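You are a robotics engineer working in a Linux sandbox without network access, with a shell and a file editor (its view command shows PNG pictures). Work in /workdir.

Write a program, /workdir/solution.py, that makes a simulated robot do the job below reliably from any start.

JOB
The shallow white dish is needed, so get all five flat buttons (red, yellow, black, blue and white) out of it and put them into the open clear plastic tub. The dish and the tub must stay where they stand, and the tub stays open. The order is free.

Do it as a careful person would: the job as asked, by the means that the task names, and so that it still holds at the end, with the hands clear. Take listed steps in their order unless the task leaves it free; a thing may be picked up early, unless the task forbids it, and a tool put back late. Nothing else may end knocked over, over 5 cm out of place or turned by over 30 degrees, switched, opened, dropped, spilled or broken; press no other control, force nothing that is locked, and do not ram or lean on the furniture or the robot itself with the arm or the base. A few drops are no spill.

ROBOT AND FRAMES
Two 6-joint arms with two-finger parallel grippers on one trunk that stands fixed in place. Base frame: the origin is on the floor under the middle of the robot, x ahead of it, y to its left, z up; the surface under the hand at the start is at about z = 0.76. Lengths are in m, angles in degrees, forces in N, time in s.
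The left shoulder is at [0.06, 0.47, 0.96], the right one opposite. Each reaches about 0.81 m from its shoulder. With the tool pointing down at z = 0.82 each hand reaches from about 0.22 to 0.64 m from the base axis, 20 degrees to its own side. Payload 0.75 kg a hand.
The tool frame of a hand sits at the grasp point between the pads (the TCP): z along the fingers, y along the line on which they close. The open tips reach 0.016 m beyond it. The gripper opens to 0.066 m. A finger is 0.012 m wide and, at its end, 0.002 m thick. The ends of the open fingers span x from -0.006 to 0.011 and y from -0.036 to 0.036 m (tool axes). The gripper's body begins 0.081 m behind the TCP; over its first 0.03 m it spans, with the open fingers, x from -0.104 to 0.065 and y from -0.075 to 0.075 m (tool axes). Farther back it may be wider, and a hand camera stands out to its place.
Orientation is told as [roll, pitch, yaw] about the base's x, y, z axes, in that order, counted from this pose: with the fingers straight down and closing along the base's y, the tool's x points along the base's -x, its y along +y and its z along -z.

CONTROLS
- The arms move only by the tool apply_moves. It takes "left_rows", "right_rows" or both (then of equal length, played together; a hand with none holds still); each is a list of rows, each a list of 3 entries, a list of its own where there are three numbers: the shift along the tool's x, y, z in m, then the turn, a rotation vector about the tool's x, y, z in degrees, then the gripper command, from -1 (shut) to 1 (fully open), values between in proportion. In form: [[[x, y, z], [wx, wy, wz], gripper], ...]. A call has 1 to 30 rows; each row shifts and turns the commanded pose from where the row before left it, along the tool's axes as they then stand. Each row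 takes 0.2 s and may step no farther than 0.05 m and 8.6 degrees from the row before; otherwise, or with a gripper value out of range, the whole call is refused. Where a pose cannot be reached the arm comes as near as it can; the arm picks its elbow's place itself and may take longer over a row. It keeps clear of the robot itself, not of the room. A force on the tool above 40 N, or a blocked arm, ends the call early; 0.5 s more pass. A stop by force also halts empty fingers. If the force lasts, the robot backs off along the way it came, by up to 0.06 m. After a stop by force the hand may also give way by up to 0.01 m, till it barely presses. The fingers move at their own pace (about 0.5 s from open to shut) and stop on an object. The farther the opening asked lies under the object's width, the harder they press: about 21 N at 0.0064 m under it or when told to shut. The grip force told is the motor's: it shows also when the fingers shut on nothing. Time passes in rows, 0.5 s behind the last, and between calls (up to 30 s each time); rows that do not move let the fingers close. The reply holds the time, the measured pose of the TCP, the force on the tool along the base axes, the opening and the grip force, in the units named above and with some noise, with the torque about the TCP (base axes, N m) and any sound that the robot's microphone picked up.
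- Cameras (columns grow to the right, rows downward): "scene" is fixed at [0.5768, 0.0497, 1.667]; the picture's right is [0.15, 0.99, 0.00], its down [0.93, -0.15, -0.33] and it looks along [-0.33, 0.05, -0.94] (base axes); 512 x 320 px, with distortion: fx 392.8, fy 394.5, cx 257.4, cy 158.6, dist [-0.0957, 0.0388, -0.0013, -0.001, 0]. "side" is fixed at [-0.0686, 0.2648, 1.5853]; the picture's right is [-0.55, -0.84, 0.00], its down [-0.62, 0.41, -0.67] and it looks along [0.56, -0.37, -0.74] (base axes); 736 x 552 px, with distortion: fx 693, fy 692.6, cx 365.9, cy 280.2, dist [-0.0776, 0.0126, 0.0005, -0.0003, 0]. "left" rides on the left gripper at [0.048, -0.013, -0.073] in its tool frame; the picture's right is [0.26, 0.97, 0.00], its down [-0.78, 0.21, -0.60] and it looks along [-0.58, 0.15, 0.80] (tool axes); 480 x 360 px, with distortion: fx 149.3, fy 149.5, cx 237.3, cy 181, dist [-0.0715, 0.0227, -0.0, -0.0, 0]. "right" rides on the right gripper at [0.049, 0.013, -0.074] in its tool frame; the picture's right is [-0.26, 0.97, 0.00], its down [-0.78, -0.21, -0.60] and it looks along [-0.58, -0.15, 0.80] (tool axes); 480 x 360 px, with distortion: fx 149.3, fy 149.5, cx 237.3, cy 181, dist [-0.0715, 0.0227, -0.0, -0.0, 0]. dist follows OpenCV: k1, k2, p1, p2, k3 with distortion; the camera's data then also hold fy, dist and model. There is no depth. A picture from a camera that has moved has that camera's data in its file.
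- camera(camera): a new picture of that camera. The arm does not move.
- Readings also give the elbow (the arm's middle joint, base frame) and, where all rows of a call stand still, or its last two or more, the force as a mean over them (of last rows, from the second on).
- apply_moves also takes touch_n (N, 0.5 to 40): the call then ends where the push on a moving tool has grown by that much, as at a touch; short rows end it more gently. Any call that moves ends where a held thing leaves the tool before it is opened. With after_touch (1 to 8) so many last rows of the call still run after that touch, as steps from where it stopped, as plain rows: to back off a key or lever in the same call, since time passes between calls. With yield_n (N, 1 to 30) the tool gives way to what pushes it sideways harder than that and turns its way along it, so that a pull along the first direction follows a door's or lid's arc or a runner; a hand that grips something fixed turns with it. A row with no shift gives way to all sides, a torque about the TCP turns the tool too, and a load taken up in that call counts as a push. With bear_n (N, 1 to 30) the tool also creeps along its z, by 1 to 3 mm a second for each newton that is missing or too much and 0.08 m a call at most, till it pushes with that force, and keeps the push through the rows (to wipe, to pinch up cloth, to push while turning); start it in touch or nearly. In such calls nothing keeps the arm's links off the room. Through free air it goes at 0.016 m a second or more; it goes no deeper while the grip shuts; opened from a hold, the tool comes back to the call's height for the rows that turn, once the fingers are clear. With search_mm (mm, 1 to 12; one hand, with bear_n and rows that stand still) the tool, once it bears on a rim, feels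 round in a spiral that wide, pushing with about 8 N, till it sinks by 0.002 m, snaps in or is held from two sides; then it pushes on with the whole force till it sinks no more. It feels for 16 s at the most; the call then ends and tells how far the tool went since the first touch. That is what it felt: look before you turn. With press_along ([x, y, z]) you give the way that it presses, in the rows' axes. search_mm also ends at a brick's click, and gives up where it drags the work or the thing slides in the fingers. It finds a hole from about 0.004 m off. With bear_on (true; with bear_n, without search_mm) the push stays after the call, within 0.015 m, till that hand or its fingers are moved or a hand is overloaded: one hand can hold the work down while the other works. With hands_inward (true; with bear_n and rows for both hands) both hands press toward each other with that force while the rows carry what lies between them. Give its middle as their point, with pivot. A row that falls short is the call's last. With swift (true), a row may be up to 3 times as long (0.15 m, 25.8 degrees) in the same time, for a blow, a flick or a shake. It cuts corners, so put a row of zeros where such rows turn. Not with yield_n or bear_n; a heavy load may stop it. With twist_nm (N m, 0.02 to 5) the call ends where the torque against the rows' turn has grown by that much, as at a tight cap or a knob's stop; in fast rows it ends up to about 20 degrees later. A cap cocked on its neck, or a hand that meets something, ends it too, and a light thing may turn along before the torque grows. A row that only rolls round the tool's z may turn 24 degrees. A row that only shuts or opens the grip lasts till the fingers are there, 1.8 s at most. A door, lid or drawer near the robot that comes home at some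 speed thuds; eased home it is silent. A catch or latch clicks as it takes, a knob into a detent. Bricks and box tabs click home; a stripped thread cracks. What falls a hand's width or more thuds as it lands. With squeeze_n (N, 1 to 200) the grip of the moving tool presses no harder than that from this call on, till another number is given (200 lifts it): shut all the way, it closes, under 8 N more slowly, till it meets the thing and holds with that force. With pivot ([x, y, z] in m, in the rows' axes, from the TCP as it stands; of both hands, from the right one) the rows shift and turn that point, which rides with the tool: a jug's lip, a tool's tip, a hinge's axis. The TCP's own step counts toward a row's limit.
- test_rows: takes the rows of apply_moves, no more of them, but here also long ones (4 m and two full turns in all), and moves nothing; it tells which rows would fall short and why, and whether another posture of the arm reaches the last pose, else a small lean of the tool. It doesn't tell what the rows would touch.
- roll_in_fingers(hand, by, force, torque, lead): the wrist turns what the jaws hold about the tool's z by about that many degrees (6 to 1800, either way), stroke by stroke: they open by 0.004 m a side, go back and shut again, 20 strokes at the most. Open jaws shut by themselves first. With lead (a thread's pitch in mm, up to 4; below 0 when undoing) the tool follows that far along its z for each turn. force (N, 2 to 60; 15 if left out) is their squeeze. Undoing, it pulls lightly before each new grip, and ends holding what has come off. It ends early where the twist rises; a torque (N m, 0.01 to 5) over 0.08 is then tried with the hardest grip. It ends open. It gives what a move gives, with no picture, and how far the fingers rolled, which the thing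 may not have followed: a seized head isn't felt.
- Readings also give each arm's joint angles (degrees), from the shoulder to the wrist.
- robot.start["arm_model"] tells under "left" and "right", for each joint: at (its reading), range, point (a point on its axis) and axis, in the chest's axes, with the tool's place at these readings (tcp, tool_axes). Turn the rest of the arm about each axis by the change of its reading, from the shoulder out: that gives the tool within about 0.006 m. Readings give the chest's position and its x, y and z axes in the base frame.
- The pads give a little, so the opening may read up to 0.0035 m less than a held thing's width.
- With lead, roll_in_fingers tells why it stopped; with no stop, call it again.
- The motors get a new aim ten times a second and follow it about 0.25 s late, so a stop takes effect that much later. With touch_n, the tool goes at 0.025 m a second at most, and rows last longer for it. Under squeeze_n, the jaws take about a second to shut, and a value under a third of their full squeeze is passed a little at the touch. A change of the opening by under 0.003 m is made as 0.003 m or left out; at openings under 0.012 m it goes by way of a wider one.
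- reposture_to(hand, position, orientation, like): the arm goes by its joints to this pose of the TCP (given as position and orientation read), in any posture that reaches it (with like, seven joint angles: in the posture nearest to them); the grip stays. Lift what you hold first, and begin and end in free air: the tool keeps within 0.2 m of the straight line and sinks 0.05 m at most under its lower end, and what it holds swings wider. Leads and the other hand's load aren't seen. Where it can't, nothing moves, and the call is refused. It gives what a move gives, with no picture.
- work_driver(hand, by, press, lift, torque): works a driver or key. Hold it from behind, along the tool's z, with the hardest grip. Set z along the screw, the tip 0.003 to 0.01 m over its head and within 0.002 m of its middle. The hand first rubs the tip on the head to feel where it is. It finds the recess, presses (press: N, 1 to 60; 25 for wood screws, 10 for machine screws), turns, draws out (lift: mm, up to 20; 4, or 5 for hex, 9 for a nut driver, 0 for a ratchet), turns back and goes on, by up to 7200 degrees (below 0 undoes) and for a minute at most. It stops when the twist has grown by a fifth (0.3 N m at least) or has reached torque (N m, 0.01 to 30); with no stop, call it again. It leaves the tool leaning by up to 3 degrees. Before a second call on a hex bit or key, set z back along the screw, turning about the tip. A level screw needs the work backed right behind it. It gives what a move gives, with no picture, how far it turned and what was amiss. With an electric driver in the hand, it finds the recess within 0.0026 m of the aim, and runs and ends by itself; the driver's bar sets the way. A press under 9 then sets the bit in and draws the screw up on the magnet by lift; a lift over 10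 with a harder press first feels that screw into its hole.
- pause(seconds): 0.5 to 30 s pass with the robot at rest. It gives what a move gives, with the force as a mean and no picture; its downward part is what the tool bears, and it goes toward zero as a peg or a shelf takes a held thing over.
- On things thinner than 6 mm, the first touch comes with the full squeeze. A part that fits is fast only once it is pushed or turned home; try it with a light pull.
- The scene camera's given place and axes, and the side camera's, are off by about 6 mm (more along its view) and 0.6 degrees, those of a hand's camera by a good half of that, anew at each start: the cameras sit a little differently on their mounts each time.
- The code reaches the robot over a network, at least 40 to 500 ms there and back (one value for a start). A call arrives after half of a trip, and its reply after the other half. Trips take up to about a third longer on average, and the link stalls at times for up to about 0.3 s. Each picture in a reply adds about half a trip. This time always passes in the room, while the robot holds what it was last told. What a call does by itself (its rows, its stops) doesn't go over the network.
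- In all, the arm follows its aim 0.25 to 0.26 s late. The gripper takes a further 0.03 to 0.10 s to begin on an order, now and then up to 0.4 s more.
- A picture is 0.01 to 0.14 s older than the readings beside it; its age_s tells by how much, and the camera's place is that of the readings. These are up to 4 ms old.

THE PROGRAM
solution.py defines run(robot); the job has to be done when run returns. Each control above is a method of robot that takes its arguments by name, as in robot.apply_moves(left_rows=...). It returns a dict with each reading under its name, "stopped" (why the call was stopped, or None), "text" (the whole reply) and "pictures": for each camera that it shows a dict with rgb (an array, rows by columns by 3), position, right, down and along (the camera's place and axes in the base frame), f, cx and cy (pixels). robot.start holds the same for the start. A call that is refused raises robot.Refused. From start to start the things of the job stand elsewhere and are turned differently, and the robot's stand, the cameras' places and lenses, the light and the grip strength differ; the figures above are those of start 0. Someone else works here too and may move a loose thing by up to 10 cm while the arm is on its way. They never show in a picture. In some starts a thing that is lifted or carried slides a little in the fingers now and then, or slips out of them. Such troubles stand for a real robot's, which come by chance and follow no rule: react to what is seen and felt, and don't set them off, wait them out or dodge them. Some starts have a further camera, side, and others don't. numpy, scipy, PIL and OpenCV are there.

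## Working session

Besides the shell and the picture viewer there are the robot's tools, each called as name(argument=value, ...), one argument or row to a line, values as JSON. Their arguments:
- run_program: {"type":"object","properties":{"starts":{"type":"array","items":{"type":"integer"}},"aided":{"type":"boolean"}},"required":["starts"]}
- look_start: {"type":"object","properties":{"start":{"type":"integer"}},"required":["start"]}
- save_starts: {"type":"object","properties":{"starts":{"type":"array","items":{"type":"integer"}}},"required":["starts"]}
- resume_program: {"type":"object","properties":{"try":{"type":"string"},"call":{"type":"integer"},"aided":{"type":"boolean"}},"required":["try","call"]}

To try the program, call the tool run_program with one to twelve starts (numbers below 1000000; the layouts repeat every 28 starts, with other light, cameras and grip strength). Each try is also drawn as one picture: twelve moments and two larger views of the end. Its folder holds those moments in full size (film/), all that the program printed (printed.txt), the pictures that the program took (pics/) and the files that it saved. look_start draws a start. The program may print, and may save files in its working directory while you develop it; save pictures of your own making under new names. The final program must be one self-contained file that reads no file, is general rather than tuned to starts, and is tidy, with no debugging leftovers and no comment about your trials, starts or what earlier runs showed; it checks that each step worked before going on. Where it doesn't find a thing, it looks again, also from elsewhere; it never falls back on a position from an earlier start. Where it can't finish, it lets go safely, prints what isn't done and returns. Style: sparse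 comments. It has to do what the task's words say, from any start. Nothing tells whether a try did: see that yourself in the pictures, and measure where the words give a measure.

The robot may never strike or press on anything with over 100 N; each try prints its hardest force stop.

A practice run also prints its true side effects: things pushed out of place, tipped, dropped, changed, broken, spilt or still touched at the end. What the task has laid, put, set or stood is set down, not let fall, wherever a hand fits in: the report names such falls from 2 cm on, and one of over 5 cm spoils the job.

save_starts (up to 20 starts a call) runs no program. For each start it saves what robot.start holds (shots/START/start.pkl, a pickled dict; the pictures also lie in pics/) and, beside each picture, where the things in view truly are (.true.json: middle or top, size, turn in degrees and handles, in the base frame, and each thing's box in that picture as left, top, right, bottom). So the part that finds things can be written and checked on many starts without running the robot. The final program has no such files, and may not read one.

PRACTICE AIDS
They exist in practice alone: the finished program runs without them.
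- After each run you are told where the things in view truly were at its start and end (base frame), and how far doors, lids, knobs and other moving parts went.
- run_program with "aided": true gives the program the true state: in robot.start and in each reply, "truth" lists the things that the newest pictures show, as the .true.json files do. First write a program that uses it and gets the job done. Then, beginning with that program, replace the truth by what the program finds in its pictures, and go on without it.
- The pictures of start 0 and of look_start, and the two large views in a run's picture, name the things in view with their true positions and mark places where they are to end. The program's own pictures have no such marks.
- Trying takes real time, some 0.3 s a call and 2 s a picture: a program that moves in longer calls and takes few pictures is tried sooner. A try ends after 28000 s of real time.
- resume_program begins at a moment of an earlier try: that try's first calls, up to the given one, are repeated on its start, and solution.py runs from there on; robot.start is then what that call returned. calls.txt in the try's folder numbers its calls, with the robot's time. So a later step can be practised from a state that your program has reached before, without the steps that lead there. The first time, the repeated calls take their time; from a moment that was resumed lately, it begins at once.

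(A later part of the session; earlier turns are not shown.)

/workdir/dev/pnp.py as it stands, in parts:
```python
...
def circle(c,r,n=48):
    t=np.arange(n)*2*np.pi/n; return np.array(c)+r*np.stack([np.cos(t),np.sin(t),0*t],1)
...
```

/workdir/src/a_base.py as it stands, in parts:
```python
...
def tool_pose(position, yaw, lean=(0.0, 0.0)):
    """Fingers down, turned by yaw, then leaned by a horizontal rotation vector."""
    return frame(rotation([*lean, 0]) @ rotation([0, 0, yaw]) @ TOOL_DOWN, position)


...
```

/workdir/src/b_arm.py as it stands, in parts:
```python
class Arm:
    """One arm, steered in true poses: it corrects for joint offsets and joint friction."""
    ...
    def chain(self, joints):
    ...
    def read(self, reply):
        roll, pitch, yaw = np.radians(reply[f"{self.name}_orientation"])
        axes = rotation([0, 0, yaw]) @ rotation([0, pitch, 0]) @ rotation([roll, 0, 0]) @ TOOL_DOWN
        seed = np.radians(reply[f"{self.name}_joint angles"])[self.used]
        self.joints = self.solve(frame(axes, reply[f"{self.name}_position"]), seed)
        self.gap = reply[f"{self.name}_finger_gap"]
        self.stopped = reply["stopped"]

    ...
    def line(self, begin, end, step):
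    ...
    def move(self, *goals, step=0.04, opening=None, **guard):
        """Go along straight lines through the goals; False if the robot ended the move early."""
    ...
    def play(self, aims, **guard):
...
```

run_program(
  starts=[3,8],
  aided=true,
)

```text
start 3: the program ran to its end; ended at 71 s after 55 calls; force stops 0; side effects: none; picture: runs/006_start3/film.png
truly, at the start (base frame, m): button middle [0.38, -0.023, 0.766], turned -90.0 degrees; plastic tub middle [0.318, -0.183, 0.818], turned -14.0 degrees; button middle [0.358, -0.007, 0.766], turned -90.0 degrees; button middle [0.402, -0.007, 0.766], turned -90.0 degrees; button middle [0.366, 0.019, 0.766], turned -90.0 degrees; button middle [0.394, 0.019, 0.766], turned -90.0 degrees; button dish middle [0.38, 0.0, 0.772], turned -90.0 degrees; threaded needle middle [0.49, -0.153, 0.76], turned -9.0 degrees; sewing thread middle [0.535, -0.318, 0.76]; pair of shorts middle [0.617, -0.096, 0.766], its own corners [[0.539, 0.037, 0.761], [0.525, 0.041, 0.761], [0.555, -0.321, 0.762], [0.505, -0.198, 0.762]], 56% lying open
truly, at the end (base frame, m): button middle [0.38, -0.023, 0.766], turned -90.0 degrees; plastic tub middle [0.318, -0.183, 0.818], turned -14.0 degrees; button middle [0.358, -0.007, 0.766], turned -90.0 degrees; button middle [0.402, -0.007, 0.766], turned -90.0 degrees; button middle [0.366, 0.019, 0.766], turned -90.0 degrees; button middle [0.394, 0.019, 0.766], turned -90.0 degrees; wrist strap middle [0.526, -0.48, 0.762]; sewing thread middle [0.535, -0.318, 0.76]; charging cable plug middle [0.575, -0.498, 0.763], turned -54.0 degrees; threaded needle middle [0.49, -0.153, 0.76], turned -9.0 degrees; power bank middle [0.611,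 -0.565, 0.772], turned -101.0 degrees; handwritten list middle [0.644, 0.427, 0.76], its own corners [[0.517, 0.441, 0.76], [0.588, 0.312, 0.76], [0.772, 0.412, 0.76], [0.701, 0.542, 0.76]], 100% lying open
right park [ 0.28 -0.4   1.  ] err [-0.6  0.5  5.5] rot [ 1.1 -1.6  0. ] None
left park [0.28 0.4  1.  ] err [-2.4  0.8  4.6] rot [-1.4 -1.5 -0. ] None
left dish [0.38  0.    0.927] err [-1.9 -0.9  1.4] rot [-0.  -0.6 -0.4] None
left dish [0.38  0.    0.927] err [-1.3 -3.8 -0.6] rot [-0.2 -0.1 -0.4] None
left dish [0.38  0.    0.927] err [ 0.4 -0.2 -6.6] rot [0.2 0.3 0.3] None
left dish [0.38  0.    0.927] err [ 2.1 -0.   1.7] rot [-0.1 -0.3  0.1] None
left dish [0.39 0.   0.85] err [ 1.6 -0.5  5. ] rot [-0.6 -0.2 -0. ] None
left dish [0.38  0.    0.805] err [0.2 0.2 0.4] rot [ 0.2 -0.1  0.5] None -> [-2.   0.8 -3.8] -> [-0.3  1.5 -3.6]
left dish [0.38 0.   0.82] err [ 0.3 -0.2 -1.3] rot [0.3 0.3 0.3] None
left dish [0.38 0.   0.82] err [ 2.1 -1.4  2.5] rot [-0.4 -0.5  0.1] None
left dish [0.38  0.    0.927] err [-0.3  0.3 -1.6] rot [0.1 0.2 0.1] None
left dish [0.324 0.083 0.927] err [ 0.8 -1.5  5.7] rot [-0.8 -0.6 -0.1] None
left park [0.28 0.4  1.  ] err [-1.   0.8  8.5] rot [-1.  -1.5 -0.4] None
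right dish [0.38  0.    0.927] err [-0.3  1.   1. ] rot [ 0.3 -0.4  0.3] None
right dish [0.38  0.    0.927] err [-1.   0.8 -2.9] rot [-0.4  0.1  0.2] None
right dish [0.38  0.    0.927] err [-0.   0.2 -0.5] rot [-0.2  0.2 -0.3] None
right dish [0.38  0.    0.927] err [ 0.4  0.3 -2.7] rot [0.1 0.  0.2] None
right dish [0.39 0.   0.85] err [-0.  -0.3  0. ] rot [ 0.  -0.2  0.3] None
right dish [0.38  0.    0.805] err [ 0.5 -0.7 -2.1] rot [ 0.1 -0.1 -0.2] None -> [-0.1  0.1 -2.9] -> [-0.7 -1.1 -5.3]
right dish [0.38 0.   0.82] err [0.3 1.8 4.8] rot [ 0.5 -0.3 -0.2] None
right dish [0.38 0.   0.82] err [0.1 0.5 2.1] rot [ 0.1 -0.1  0.2] None
right dish [0.38  0.    0.927] err [0.9 0.7 0.9] rot [ 0.1 -0.  -0. ] None
right dish [ 0.324 -0.083  0.927] err [ 0.3 -0.3  3.4] rot [ 0.4 -0.4  0.1] None
right tub [ 0.318 -0.183  0.967] err [-1.2  0.5  6.6] rot [ 0.6 -0.3 -0.2] None
right tub [ 0.318 -0.183  0.927] err [-1.1 -0.3  3. ] rot [0. 0. 0.] None
right tub [ 0.318 -0.183  0.9  ] err [-1.  -0.9  0.5] rot [ 0.1 -0.1 -0.2] None -> [-1.  -1.3 -1.5] -> [ 0.6 -0.2 -1.4]
right tub [ 0.318 -0.183  0.927] err [0.4 0.9 1. ] rot [ 0.2 -0.   0.2] None
right park [ 0.28 -0.4   1.  ] err [1.2 0.7 1.9] rot [ 0.3 -1.   0.2] None

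start 8: the program ran to its end; ended at 84 s after 55 calls; force stops 0; side effects: none; picture: runs/006_start8/film.png
truly, at the start (base frame, m): button middle [0.38, -0.023, 0.766], turned -90.0 degrees; plastic tub middle [0.414, -0.219, 0.818], turned -81.0 degrees; button middle [0.358, -0.007, 0.766], turned -90.0 degrees; button middle [0.402, -0.007, 0.766], turned -90.0 degrees; button middle [0.366, 0.019, 0.766], turned -90.0 degrees; button middle [0.394, 0.019, 0.766], turned -90.0 degrees; button dish middle [0.38, 0.0, 0.772], turned -90.0 degrees
truly, at the end (base frame, m): button middle [0.38, -0.023, 0.766], turned -90.0 degrees; plastic tub middle [0.414, -0.219, 0.818], turned -81.0 degrees; button middle [0.358, -0.007, 0.766], turned -90.0 degrees; button middle [0.402, -0.007, 0.766], turned -90.0 degrees; button middle [0.366, 0.019, 0.766], turned -90.0 degrees; button middle [0.394, 0.019, 0.766], turned -90.0 degrees; wrist strap middle [0.526, -0.48, 0.762]; sewing thread middle [0.535, -0.318, 0.76]; charging cable plug middle [0.575, -0.498, 0.763], turned -54.0 degrees; power bank middle [0.611, -0.565, 0.772], turned -101.0 degrees; handwritten list middle [0.644, 0.427, 0.76], its own corners [[0.517, 0.442, 0.76], [0.588, 0.312, 0.76], [0.772, 0.413, 0.76], [0.701, 0.542, 0.76]], 100% lying open
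right park [ 0.28 -0.4   1.  ] err [-0.1  2.1  2. ] rot [ 1.3 -1.3  0. ] None
left park [0.28 0.4  1.  ] err [-1.7 -0.1  3.8] rot [-1.6 -1.6 -0.1] None
left dish [0.38  0.    0.927] err [-0.6  0.1 -0.2] rot [ 0.1 -0.3 -0.3] None
left dish [0.38  0.    0.927] err [-0.4 -1.6 -3.5] rot [ 0.1 -0.1 -0.1] None
left dish [0.38  0.    0.927] err [-2.4  1.8 -4.2] rot [ 0.7  0.6 -0.1] None
left dish [0.38  0.    0.927] err [ 1.3 -1.1  3.8] rot [-0.5 -0.6 -0.2] None
left dish [0.39 0.   0.85] err [-1.1  0.9 -1.4] rot [ 0.1  0.1 -0.2] None
left dish [0.38  0.    0.805] err [ 0.   3.3 -3.3] rot [0.1 0.1 0.3] None -> [-1.8  2.5 -5. ] -> [-0.8 -0.5  0.6]
left dish [0.38 0.   0.82] err [-0.4 -2.2 -1.2] rot [-0.3  0.1 -0.3] None
left dish [0.38 0.   0.82] err [-0.3  1.9 -0.6] rot [0.6 0.1 0.1] None
left dish [0.38  0.    0.927] err [ 0.5 -0.9  3.5] rot [-0.1 -0.   0.2] None
left dish [0.324 0.083 0.927] err [ 1.  -0.3  2.6] rot [-0.1 -0.2  0.1] None
left park [0.28 0.4  1.  ] err [-1.9 -0.6  4.7] rot [-0.7 -1.  -0. ] None
right dish [0.38  0.    0.927] err [-0.7 -2.  -1.1] rot [-0.1 -0.2 -0. ] None
right dish [0.38  0.    0.927] err [ 0.2  1.2 -1.2] rot [ 0.1 -0.  -0.2] None
right dish [0.38  0.    0.927] err [-0.4 -0.2 -5.7] rot [-0.5  0.2 -0. ] None
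right dish [0.38  0.    0.927] err [0.4 1.5 1.3] rot [ 0.2 -0.2  0.1] None
right dish [0.39 0.   0.85] err [-0.5  0.8  5.5] rot [ 0.5 -0.2  0.4] None
right dish [0.38  0.    0.805] err [ 0.7 -1.6 -1.5] rot [-0.  -0.3 -0.2] None -> [-1.9 -1.7 -4. ] -> [-0.5 -1.1 -3. ]
right dish [0.38 0.   0.82] err [ 0.1 -0.4 -4.3] rot [-0.4  0.   0.2] None
right dish [0.38 0.   0.82] err [-0.2  0.4  1.2] rot [0. 0. 0.] None
right dish [0.38  0.    0.927] err [-0.3  1.4 -0.3] rot [ 0.2  0.  -0. ] None
right dish [ 0.324 -0.083  0.927] err [ 1.  -0.4  4.2] rot [ 0.3 -0.4  0.1] None
right tub [ 0.414 -0.219  0.967] err [-0.5  2.   6.7] rot [ 1.  -0.5 -0.1] None
right tub [ 0.414 -0.219  0.927] err [ 0.2 -1.2  4.4] rot [ 0.6 -0.5  0.3] None
right tub [ 0.414 -0.219  0.9  ] err [ 0.3 -2.  -1.6] rot [-0.1 -0.   0.3] None -> [-0.8 -0.7 -1. ] -> [ 0.4  0.3 -0.5]
right tub [ 0.414 -0.219  0.927] err [-1.2  0.7 -0.3] rot [0.2 0.  0.4] None
right park [ 0.28 -0.4   1.  ] err [-0.8  0.5  4.8] rot [ 0.1 -0.8  0.1] None
```

```bash
cd /workdir/src; cat > t_fric.py <<'E'
import pickle
def run(robot):
    s=robot.start; LOG=[]; rng=np.random.default_rng(1)
    for name,P in(('left',[0.42,0.18,0.95]),('right',[0.30,-0.2,0.95])):
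        a=Arm(robot,name)
        a.move(tool_pose(P,0),opening=0.03)
        C=a.chain(a.joints+a.lead)[0]; c=a.joints+a.lead
        def step(dq,still,tag):
            nonlocal c
            a.play([c,c+np.radians(dq)]+[c+np.radians(dq)]*still); c=c+np.radians(dq)
            LOG.append((name,tag,c.copy(),a.joints.copy(),last['time']))
        last={}
        orig=a.read
        def rd(r): last.update(r); orig(r)
        a.read=rd
        amp=np.array([.15,.5,.3,.2,.25,.25])
        for sgn in(1,-1,1,-1):
            for k in range(9): step(amp*sgn,0,'stair')
            for k in range(3): step(amp*0,0,'still')
        for sgn in(1,-1,1,-1):
            step(amp*sgn*7,0,'big')
            for k in range(3): step(amp*0,0,'still')
            a.read(robot.pause(seconds=10)); LOG.append((name,'pause',c.copy(),a.joints.copy(),last['time']))
        a.move(tool_pose([0.28,0.4*a.side,1.0],0))
    pickle.dump(LOG,open('log.pkl','wb'))
E
cat a_base.py b_arm.py t_fric.py > ../solution.py
```

```text
(no output)
```

run_program(
  starts=[2,17,25],
  aided=true,
)

```text
start 2: the program ran to its end; ended at 223 s after 140 calls; force stops 0; side effects: none; picture: runs/007_start2/film.png
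truly, at the start (base frame, m): button middle [0.38, 0.077, 0.766], turned -90.0 degrees; plastic tub middle [0.368, -0.209, 0.818], turned 32.0 degrees; button middle [0.358, 0.093, 0.766], turned -90.0 degrees; button middle [0.402, 0.093, 0.766], turned -90.0 degrees; button middle [0.366, 0.119, 0.766], turned -90.0 degrees; button middle [0.394, 0.119, 0.766], turned -90.0 degrees; button dish middle [0.38, 0.1, 0.772], turned -90.0 degrees; sewing thread middle [0.535, -0.218, 0.76]
truly, at the end (base frame, m): button middle [0.38, 0.077, 0.766], turned -90.0 degrees; plastic tub middle [0.368, -0.209, 0.818], turned 32.0 degrees; button middle [0.358, 0.093, 0.766], turned -90.0 degrees; button middle [0.402, 0.093, 0.766], turned -90.0 degrees; button middle [0.366, 0.119, 0.766], turned -90.0 degrees; button middle [0.394, 0.119, 0.766], turned -90.0 degrees; wrist strap middle [0.526, -0.38, 0.762]; charging cable plug middle [0.575, -0.398, 0.763], turned -54.0 degrees; button dish middle [0.38, 0.1, 0.772], turned -90.0 degrees; sewing thread middle [0.535, -0.218, 0.76]; power bank middle [0.611, -0.465, 0.772], turned -101.0 degrees

start 17: the program ran to its end; ended at 204 s after 140 calls; force stops 0; side effects: none; picture: runs/007_start17/film.png
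truly, at the start (base frame, m): button middle [0.43, 0.127, 0.766], turned -90.0 degrees; plastic tub middle [0.399, -0.139, 0.818], turned 64.0 degrees; button middle [0.408, 0.143, 0.766], turned -90.0 degrees; button middle [0.452, 0.143, 0.766], turned -90.0 degrees; button middle [0.416, 0.169, 0.766], turned -90.0 degrees; button middle [0.444, 0.169, 0.766], turned -90.0 degrees; button dish middle [0.43, 0.15, 0.772], turned -90.0 degrees; sewing thread middle [0.585, -0.168, 0.76]
truly, at the end (base frame, m): button middle [0.43, 0.127, 0.766], turned -90.0 degrees; plastic tub middle [0.399, -0.139, 0.818], turned 64.0 degrees; button middle [0.408, 0.143, 0.766], turned -90.0 degrees; button middle [0.452, 0.143, 0.766], turned -90.0 degrees; button middle [0.416, 0.169, 0.766], turned -90.0 degrees; button middle [0.444, 0.169, 0.766], turned -90.0 degrees; button dish middle [0.43, 0.15, 0.772], turned -90.0 degrees; wrist strap middle [0.576, -0.33, 0.762]; charging cable plug middle [0.625, -0.348, 0.763], turned -54.0 degrees; power bank middle [0.661, -0.415, 0.772], turned -101.0 degrees

start 25: the program ran to its end; ended at 219 s after 140 calls; force stops 0; side effects: none; picture: runs/007_start25/film.png
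truly, at the start (base frame, m): button middle [0.43, 0.127, 0.766], turned -90.0 degrees; plastic tub middle [0.443, -0.145, 0.818], turned -41.0 degrees; button middle [0.408, 0.143, 0.766], turned -90.0 degrees; button middle [0.452, 0.143, 0.766], turned -90.0 degrees; button middle [0.416, 0.169, 0.766], turned -90.0 degrees; button middle [0.444, 0.169, 0.766], turned -90.0 degrees; button dish middle [0.43, 0.15, 0.772], turned -90.0 degrees; sewing thread middle [0.585, -0.168, 0.76]
truly, at the end (base frame, m): button middle [0.43, 0.127, 0.766], turned -90.0 degrees; plastic tub middle [0.443, -0.145, 0.818], turned -41.0 degrees; button middle [0.408, 0.143, 0.766], turned -90.0 degrees; button middle [0.452, 0.143, 0.766], turned -90.0 degrees; button middle [0.416, 0.169, 0.766], turned -90.0 degrees; button middle [0.444, 0.169, 0.766], turned -90.0 degrees; button dish middle [0.43, 0.15, 0.772], turned -90.0 degrees; wrist strap middle [0.576, -0.33, 0.762]; charging cable plug middle [0.625, -0.348, 0.763], turned -54.0 degrees; power bank middle [0.661, -0.415, 0.772], turned -101.0 degrees
```

```bash
cd /workdir/dev; python3 -c "import matplotlib; print(matplotlib.__version__)"; python3 - <<'E'
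import pickle,numpy as np,cv2
W,H=330,260
rows=[]
for i in(2,17,25):
    L=pickle.load(open(f'/workdir/runs/007_start{i}/log.pkl','rb'))
    for name in('left','right'):
        E=[e for e in L if e[0]==name]; c=np.degrees([e[2] for e in E]); q=np.degrees([e[3] for e in E]); ims=[]
        for j in range(6):
            im=np.full((H,W,3),255,np.uint8); sc=[200,70,100,150,100,150][j]; off=[0,-.9,0,0,-.5,0][j]
            y=lambda v:int(H/2-(v-off)*sc)
            for v in np.arange(-3,3,.25): cv2.line(im,(0,y(v)),(W,y(v)),(0,0,0) if v==0 else (160,160,160) if v%1==0 else (225,225,225))
            l=c[:,j]-q[:,j]
            for k in range(len(E)):
                col={'stair':(255,0,0),'still':(0,160,0),'big':(0,0,255),'pause':(255,0,255)}[E[k][1]]
                cv2.circle(im,(5+int(k*4.7),y(l[k])),2,col,-1)
            cv2.putText(im,f'{i} {name} j{j+1}',(5,15),0,.5,(0,0,0)); cv2.line(im,(0,0),(0,H),0); cv2.line(im,(0,0),(W,0),0,2); ims.append(im)
        rows.append(np.hstack(ims))
cv2.imwrite('z.png',np.vstack(rows))
E
```

```text
Traceback (most recent call last):
  File "<string>", line 1, in <module>
    import matplotlib; print(matplotlib.__version__)
    ^^^^^^^^^^^^^^^^^
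ModuleNotFoundError: No module named 'matplotlib'
```

View /workdir/dev/z.png

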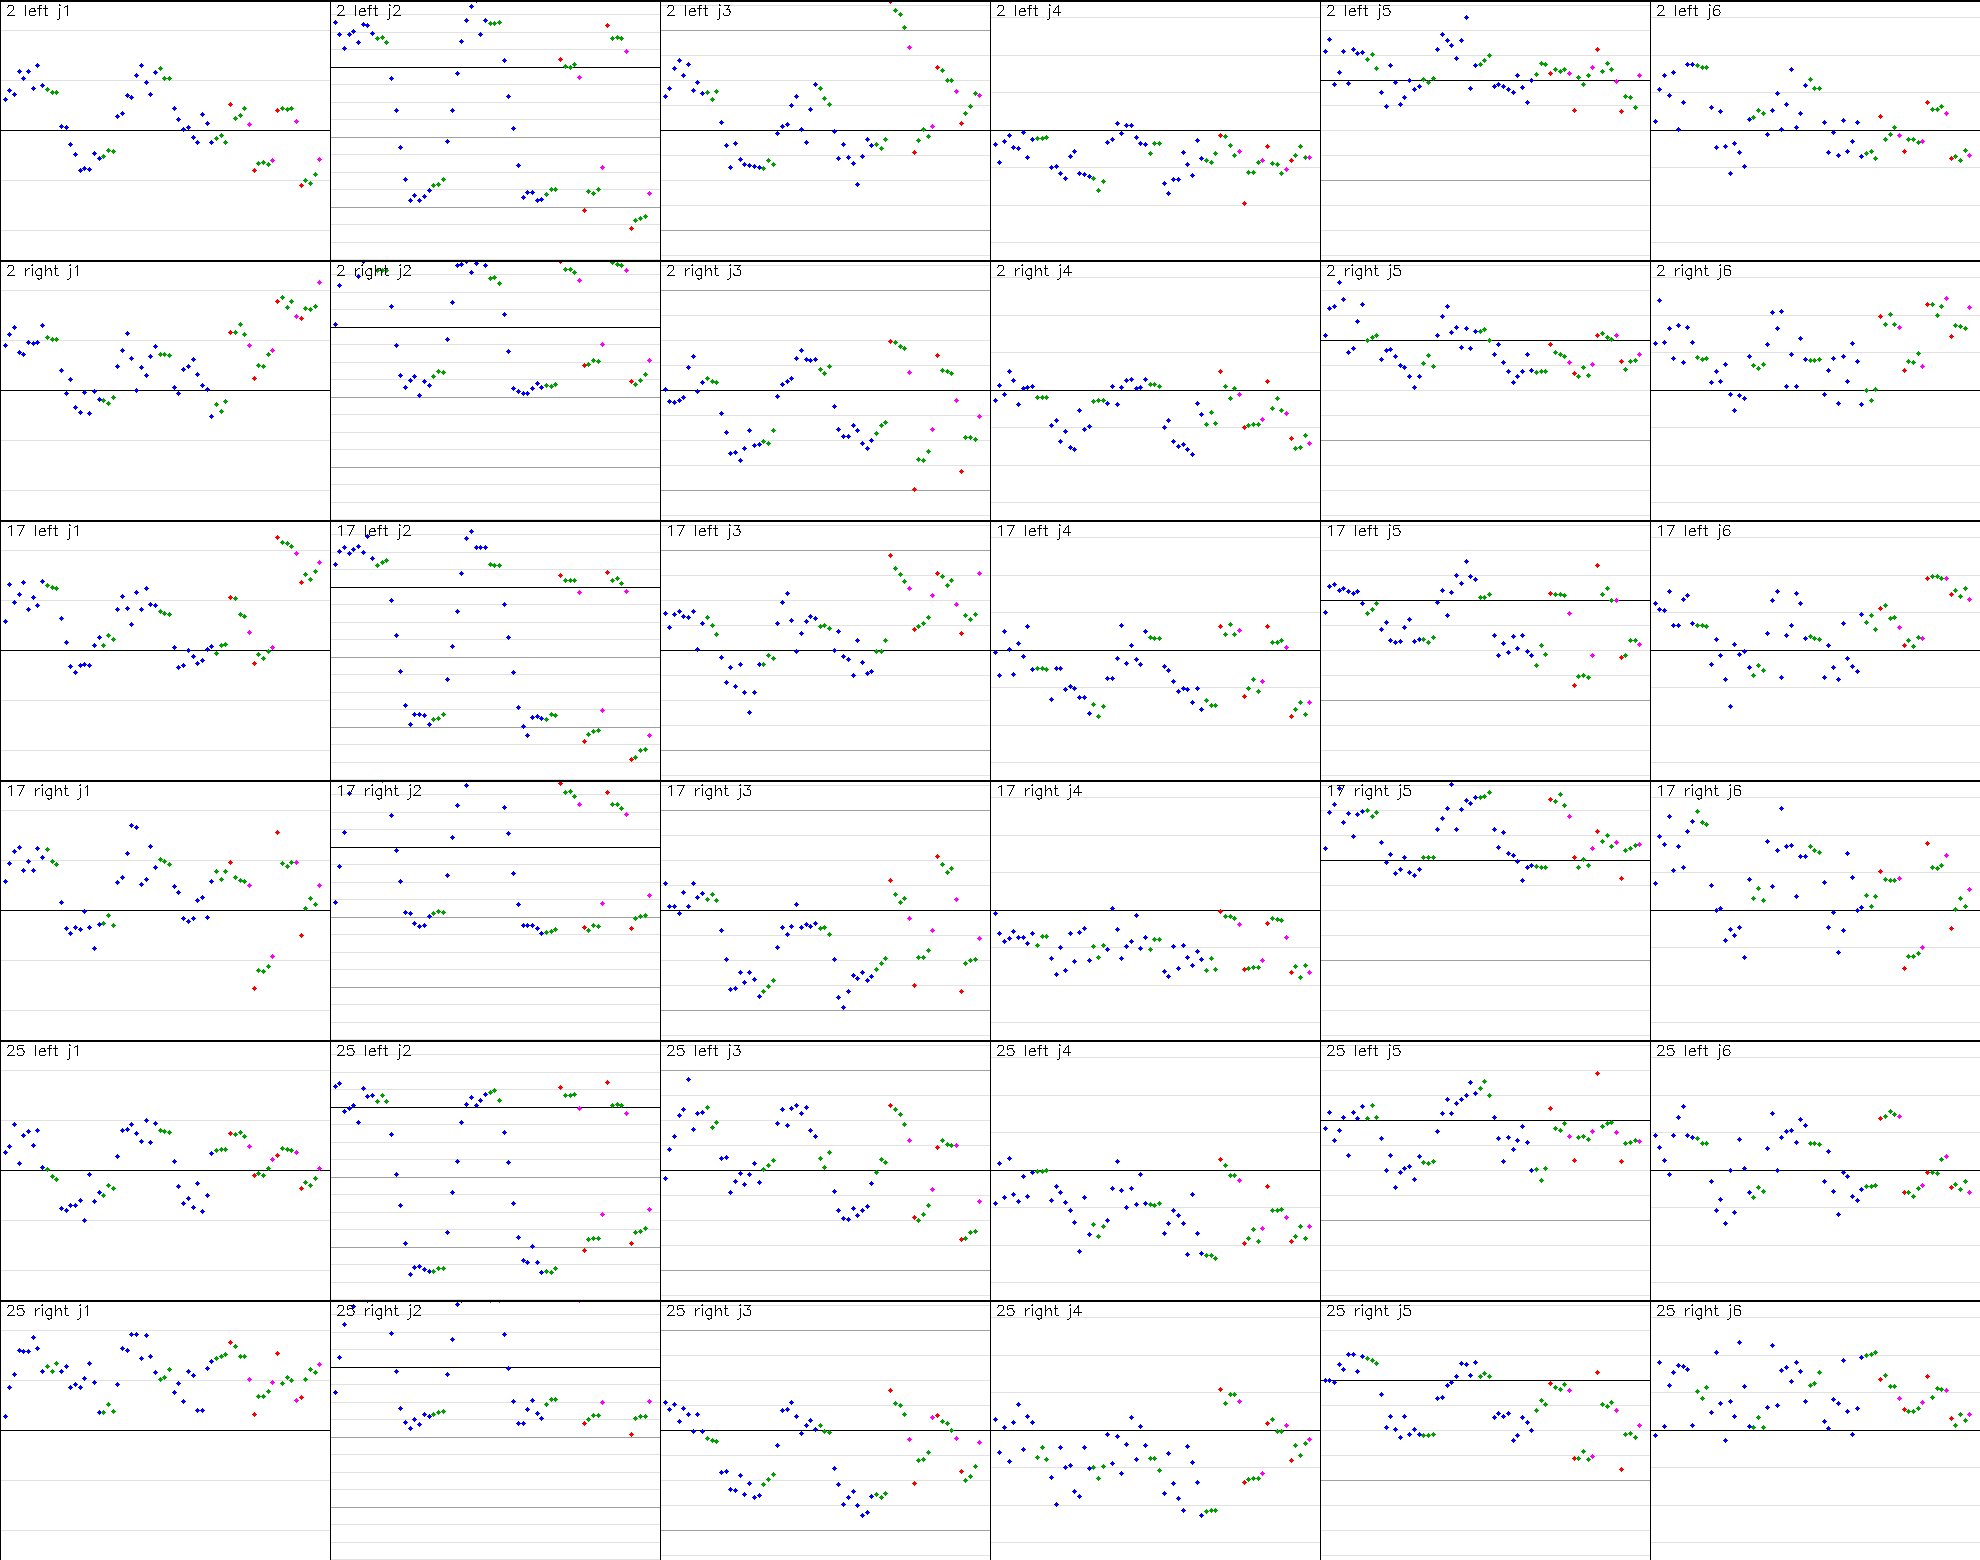

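```bash
cd /workdir/src; python3 - <<'E'
import re
s=open('a_base.py').read()
s=re.sub(r'LEAD_BACK = .*','LEAD_BACK = np.radians([-0.16, -1.9, -0.4, -0.12, -0.6, -0.22])',s)
s=re.sub(r'LEAD_FORWARD = .*','LEAD_FORWARD = np.radians([0.16, 0.3, 0.4, 0.12, -0.1, 0.22])',s)
open('a_base.py','w').write(s)
E
cat a_base.py b_arm.py t_collect.py > ../solution.py
```

```text
(no output)
```

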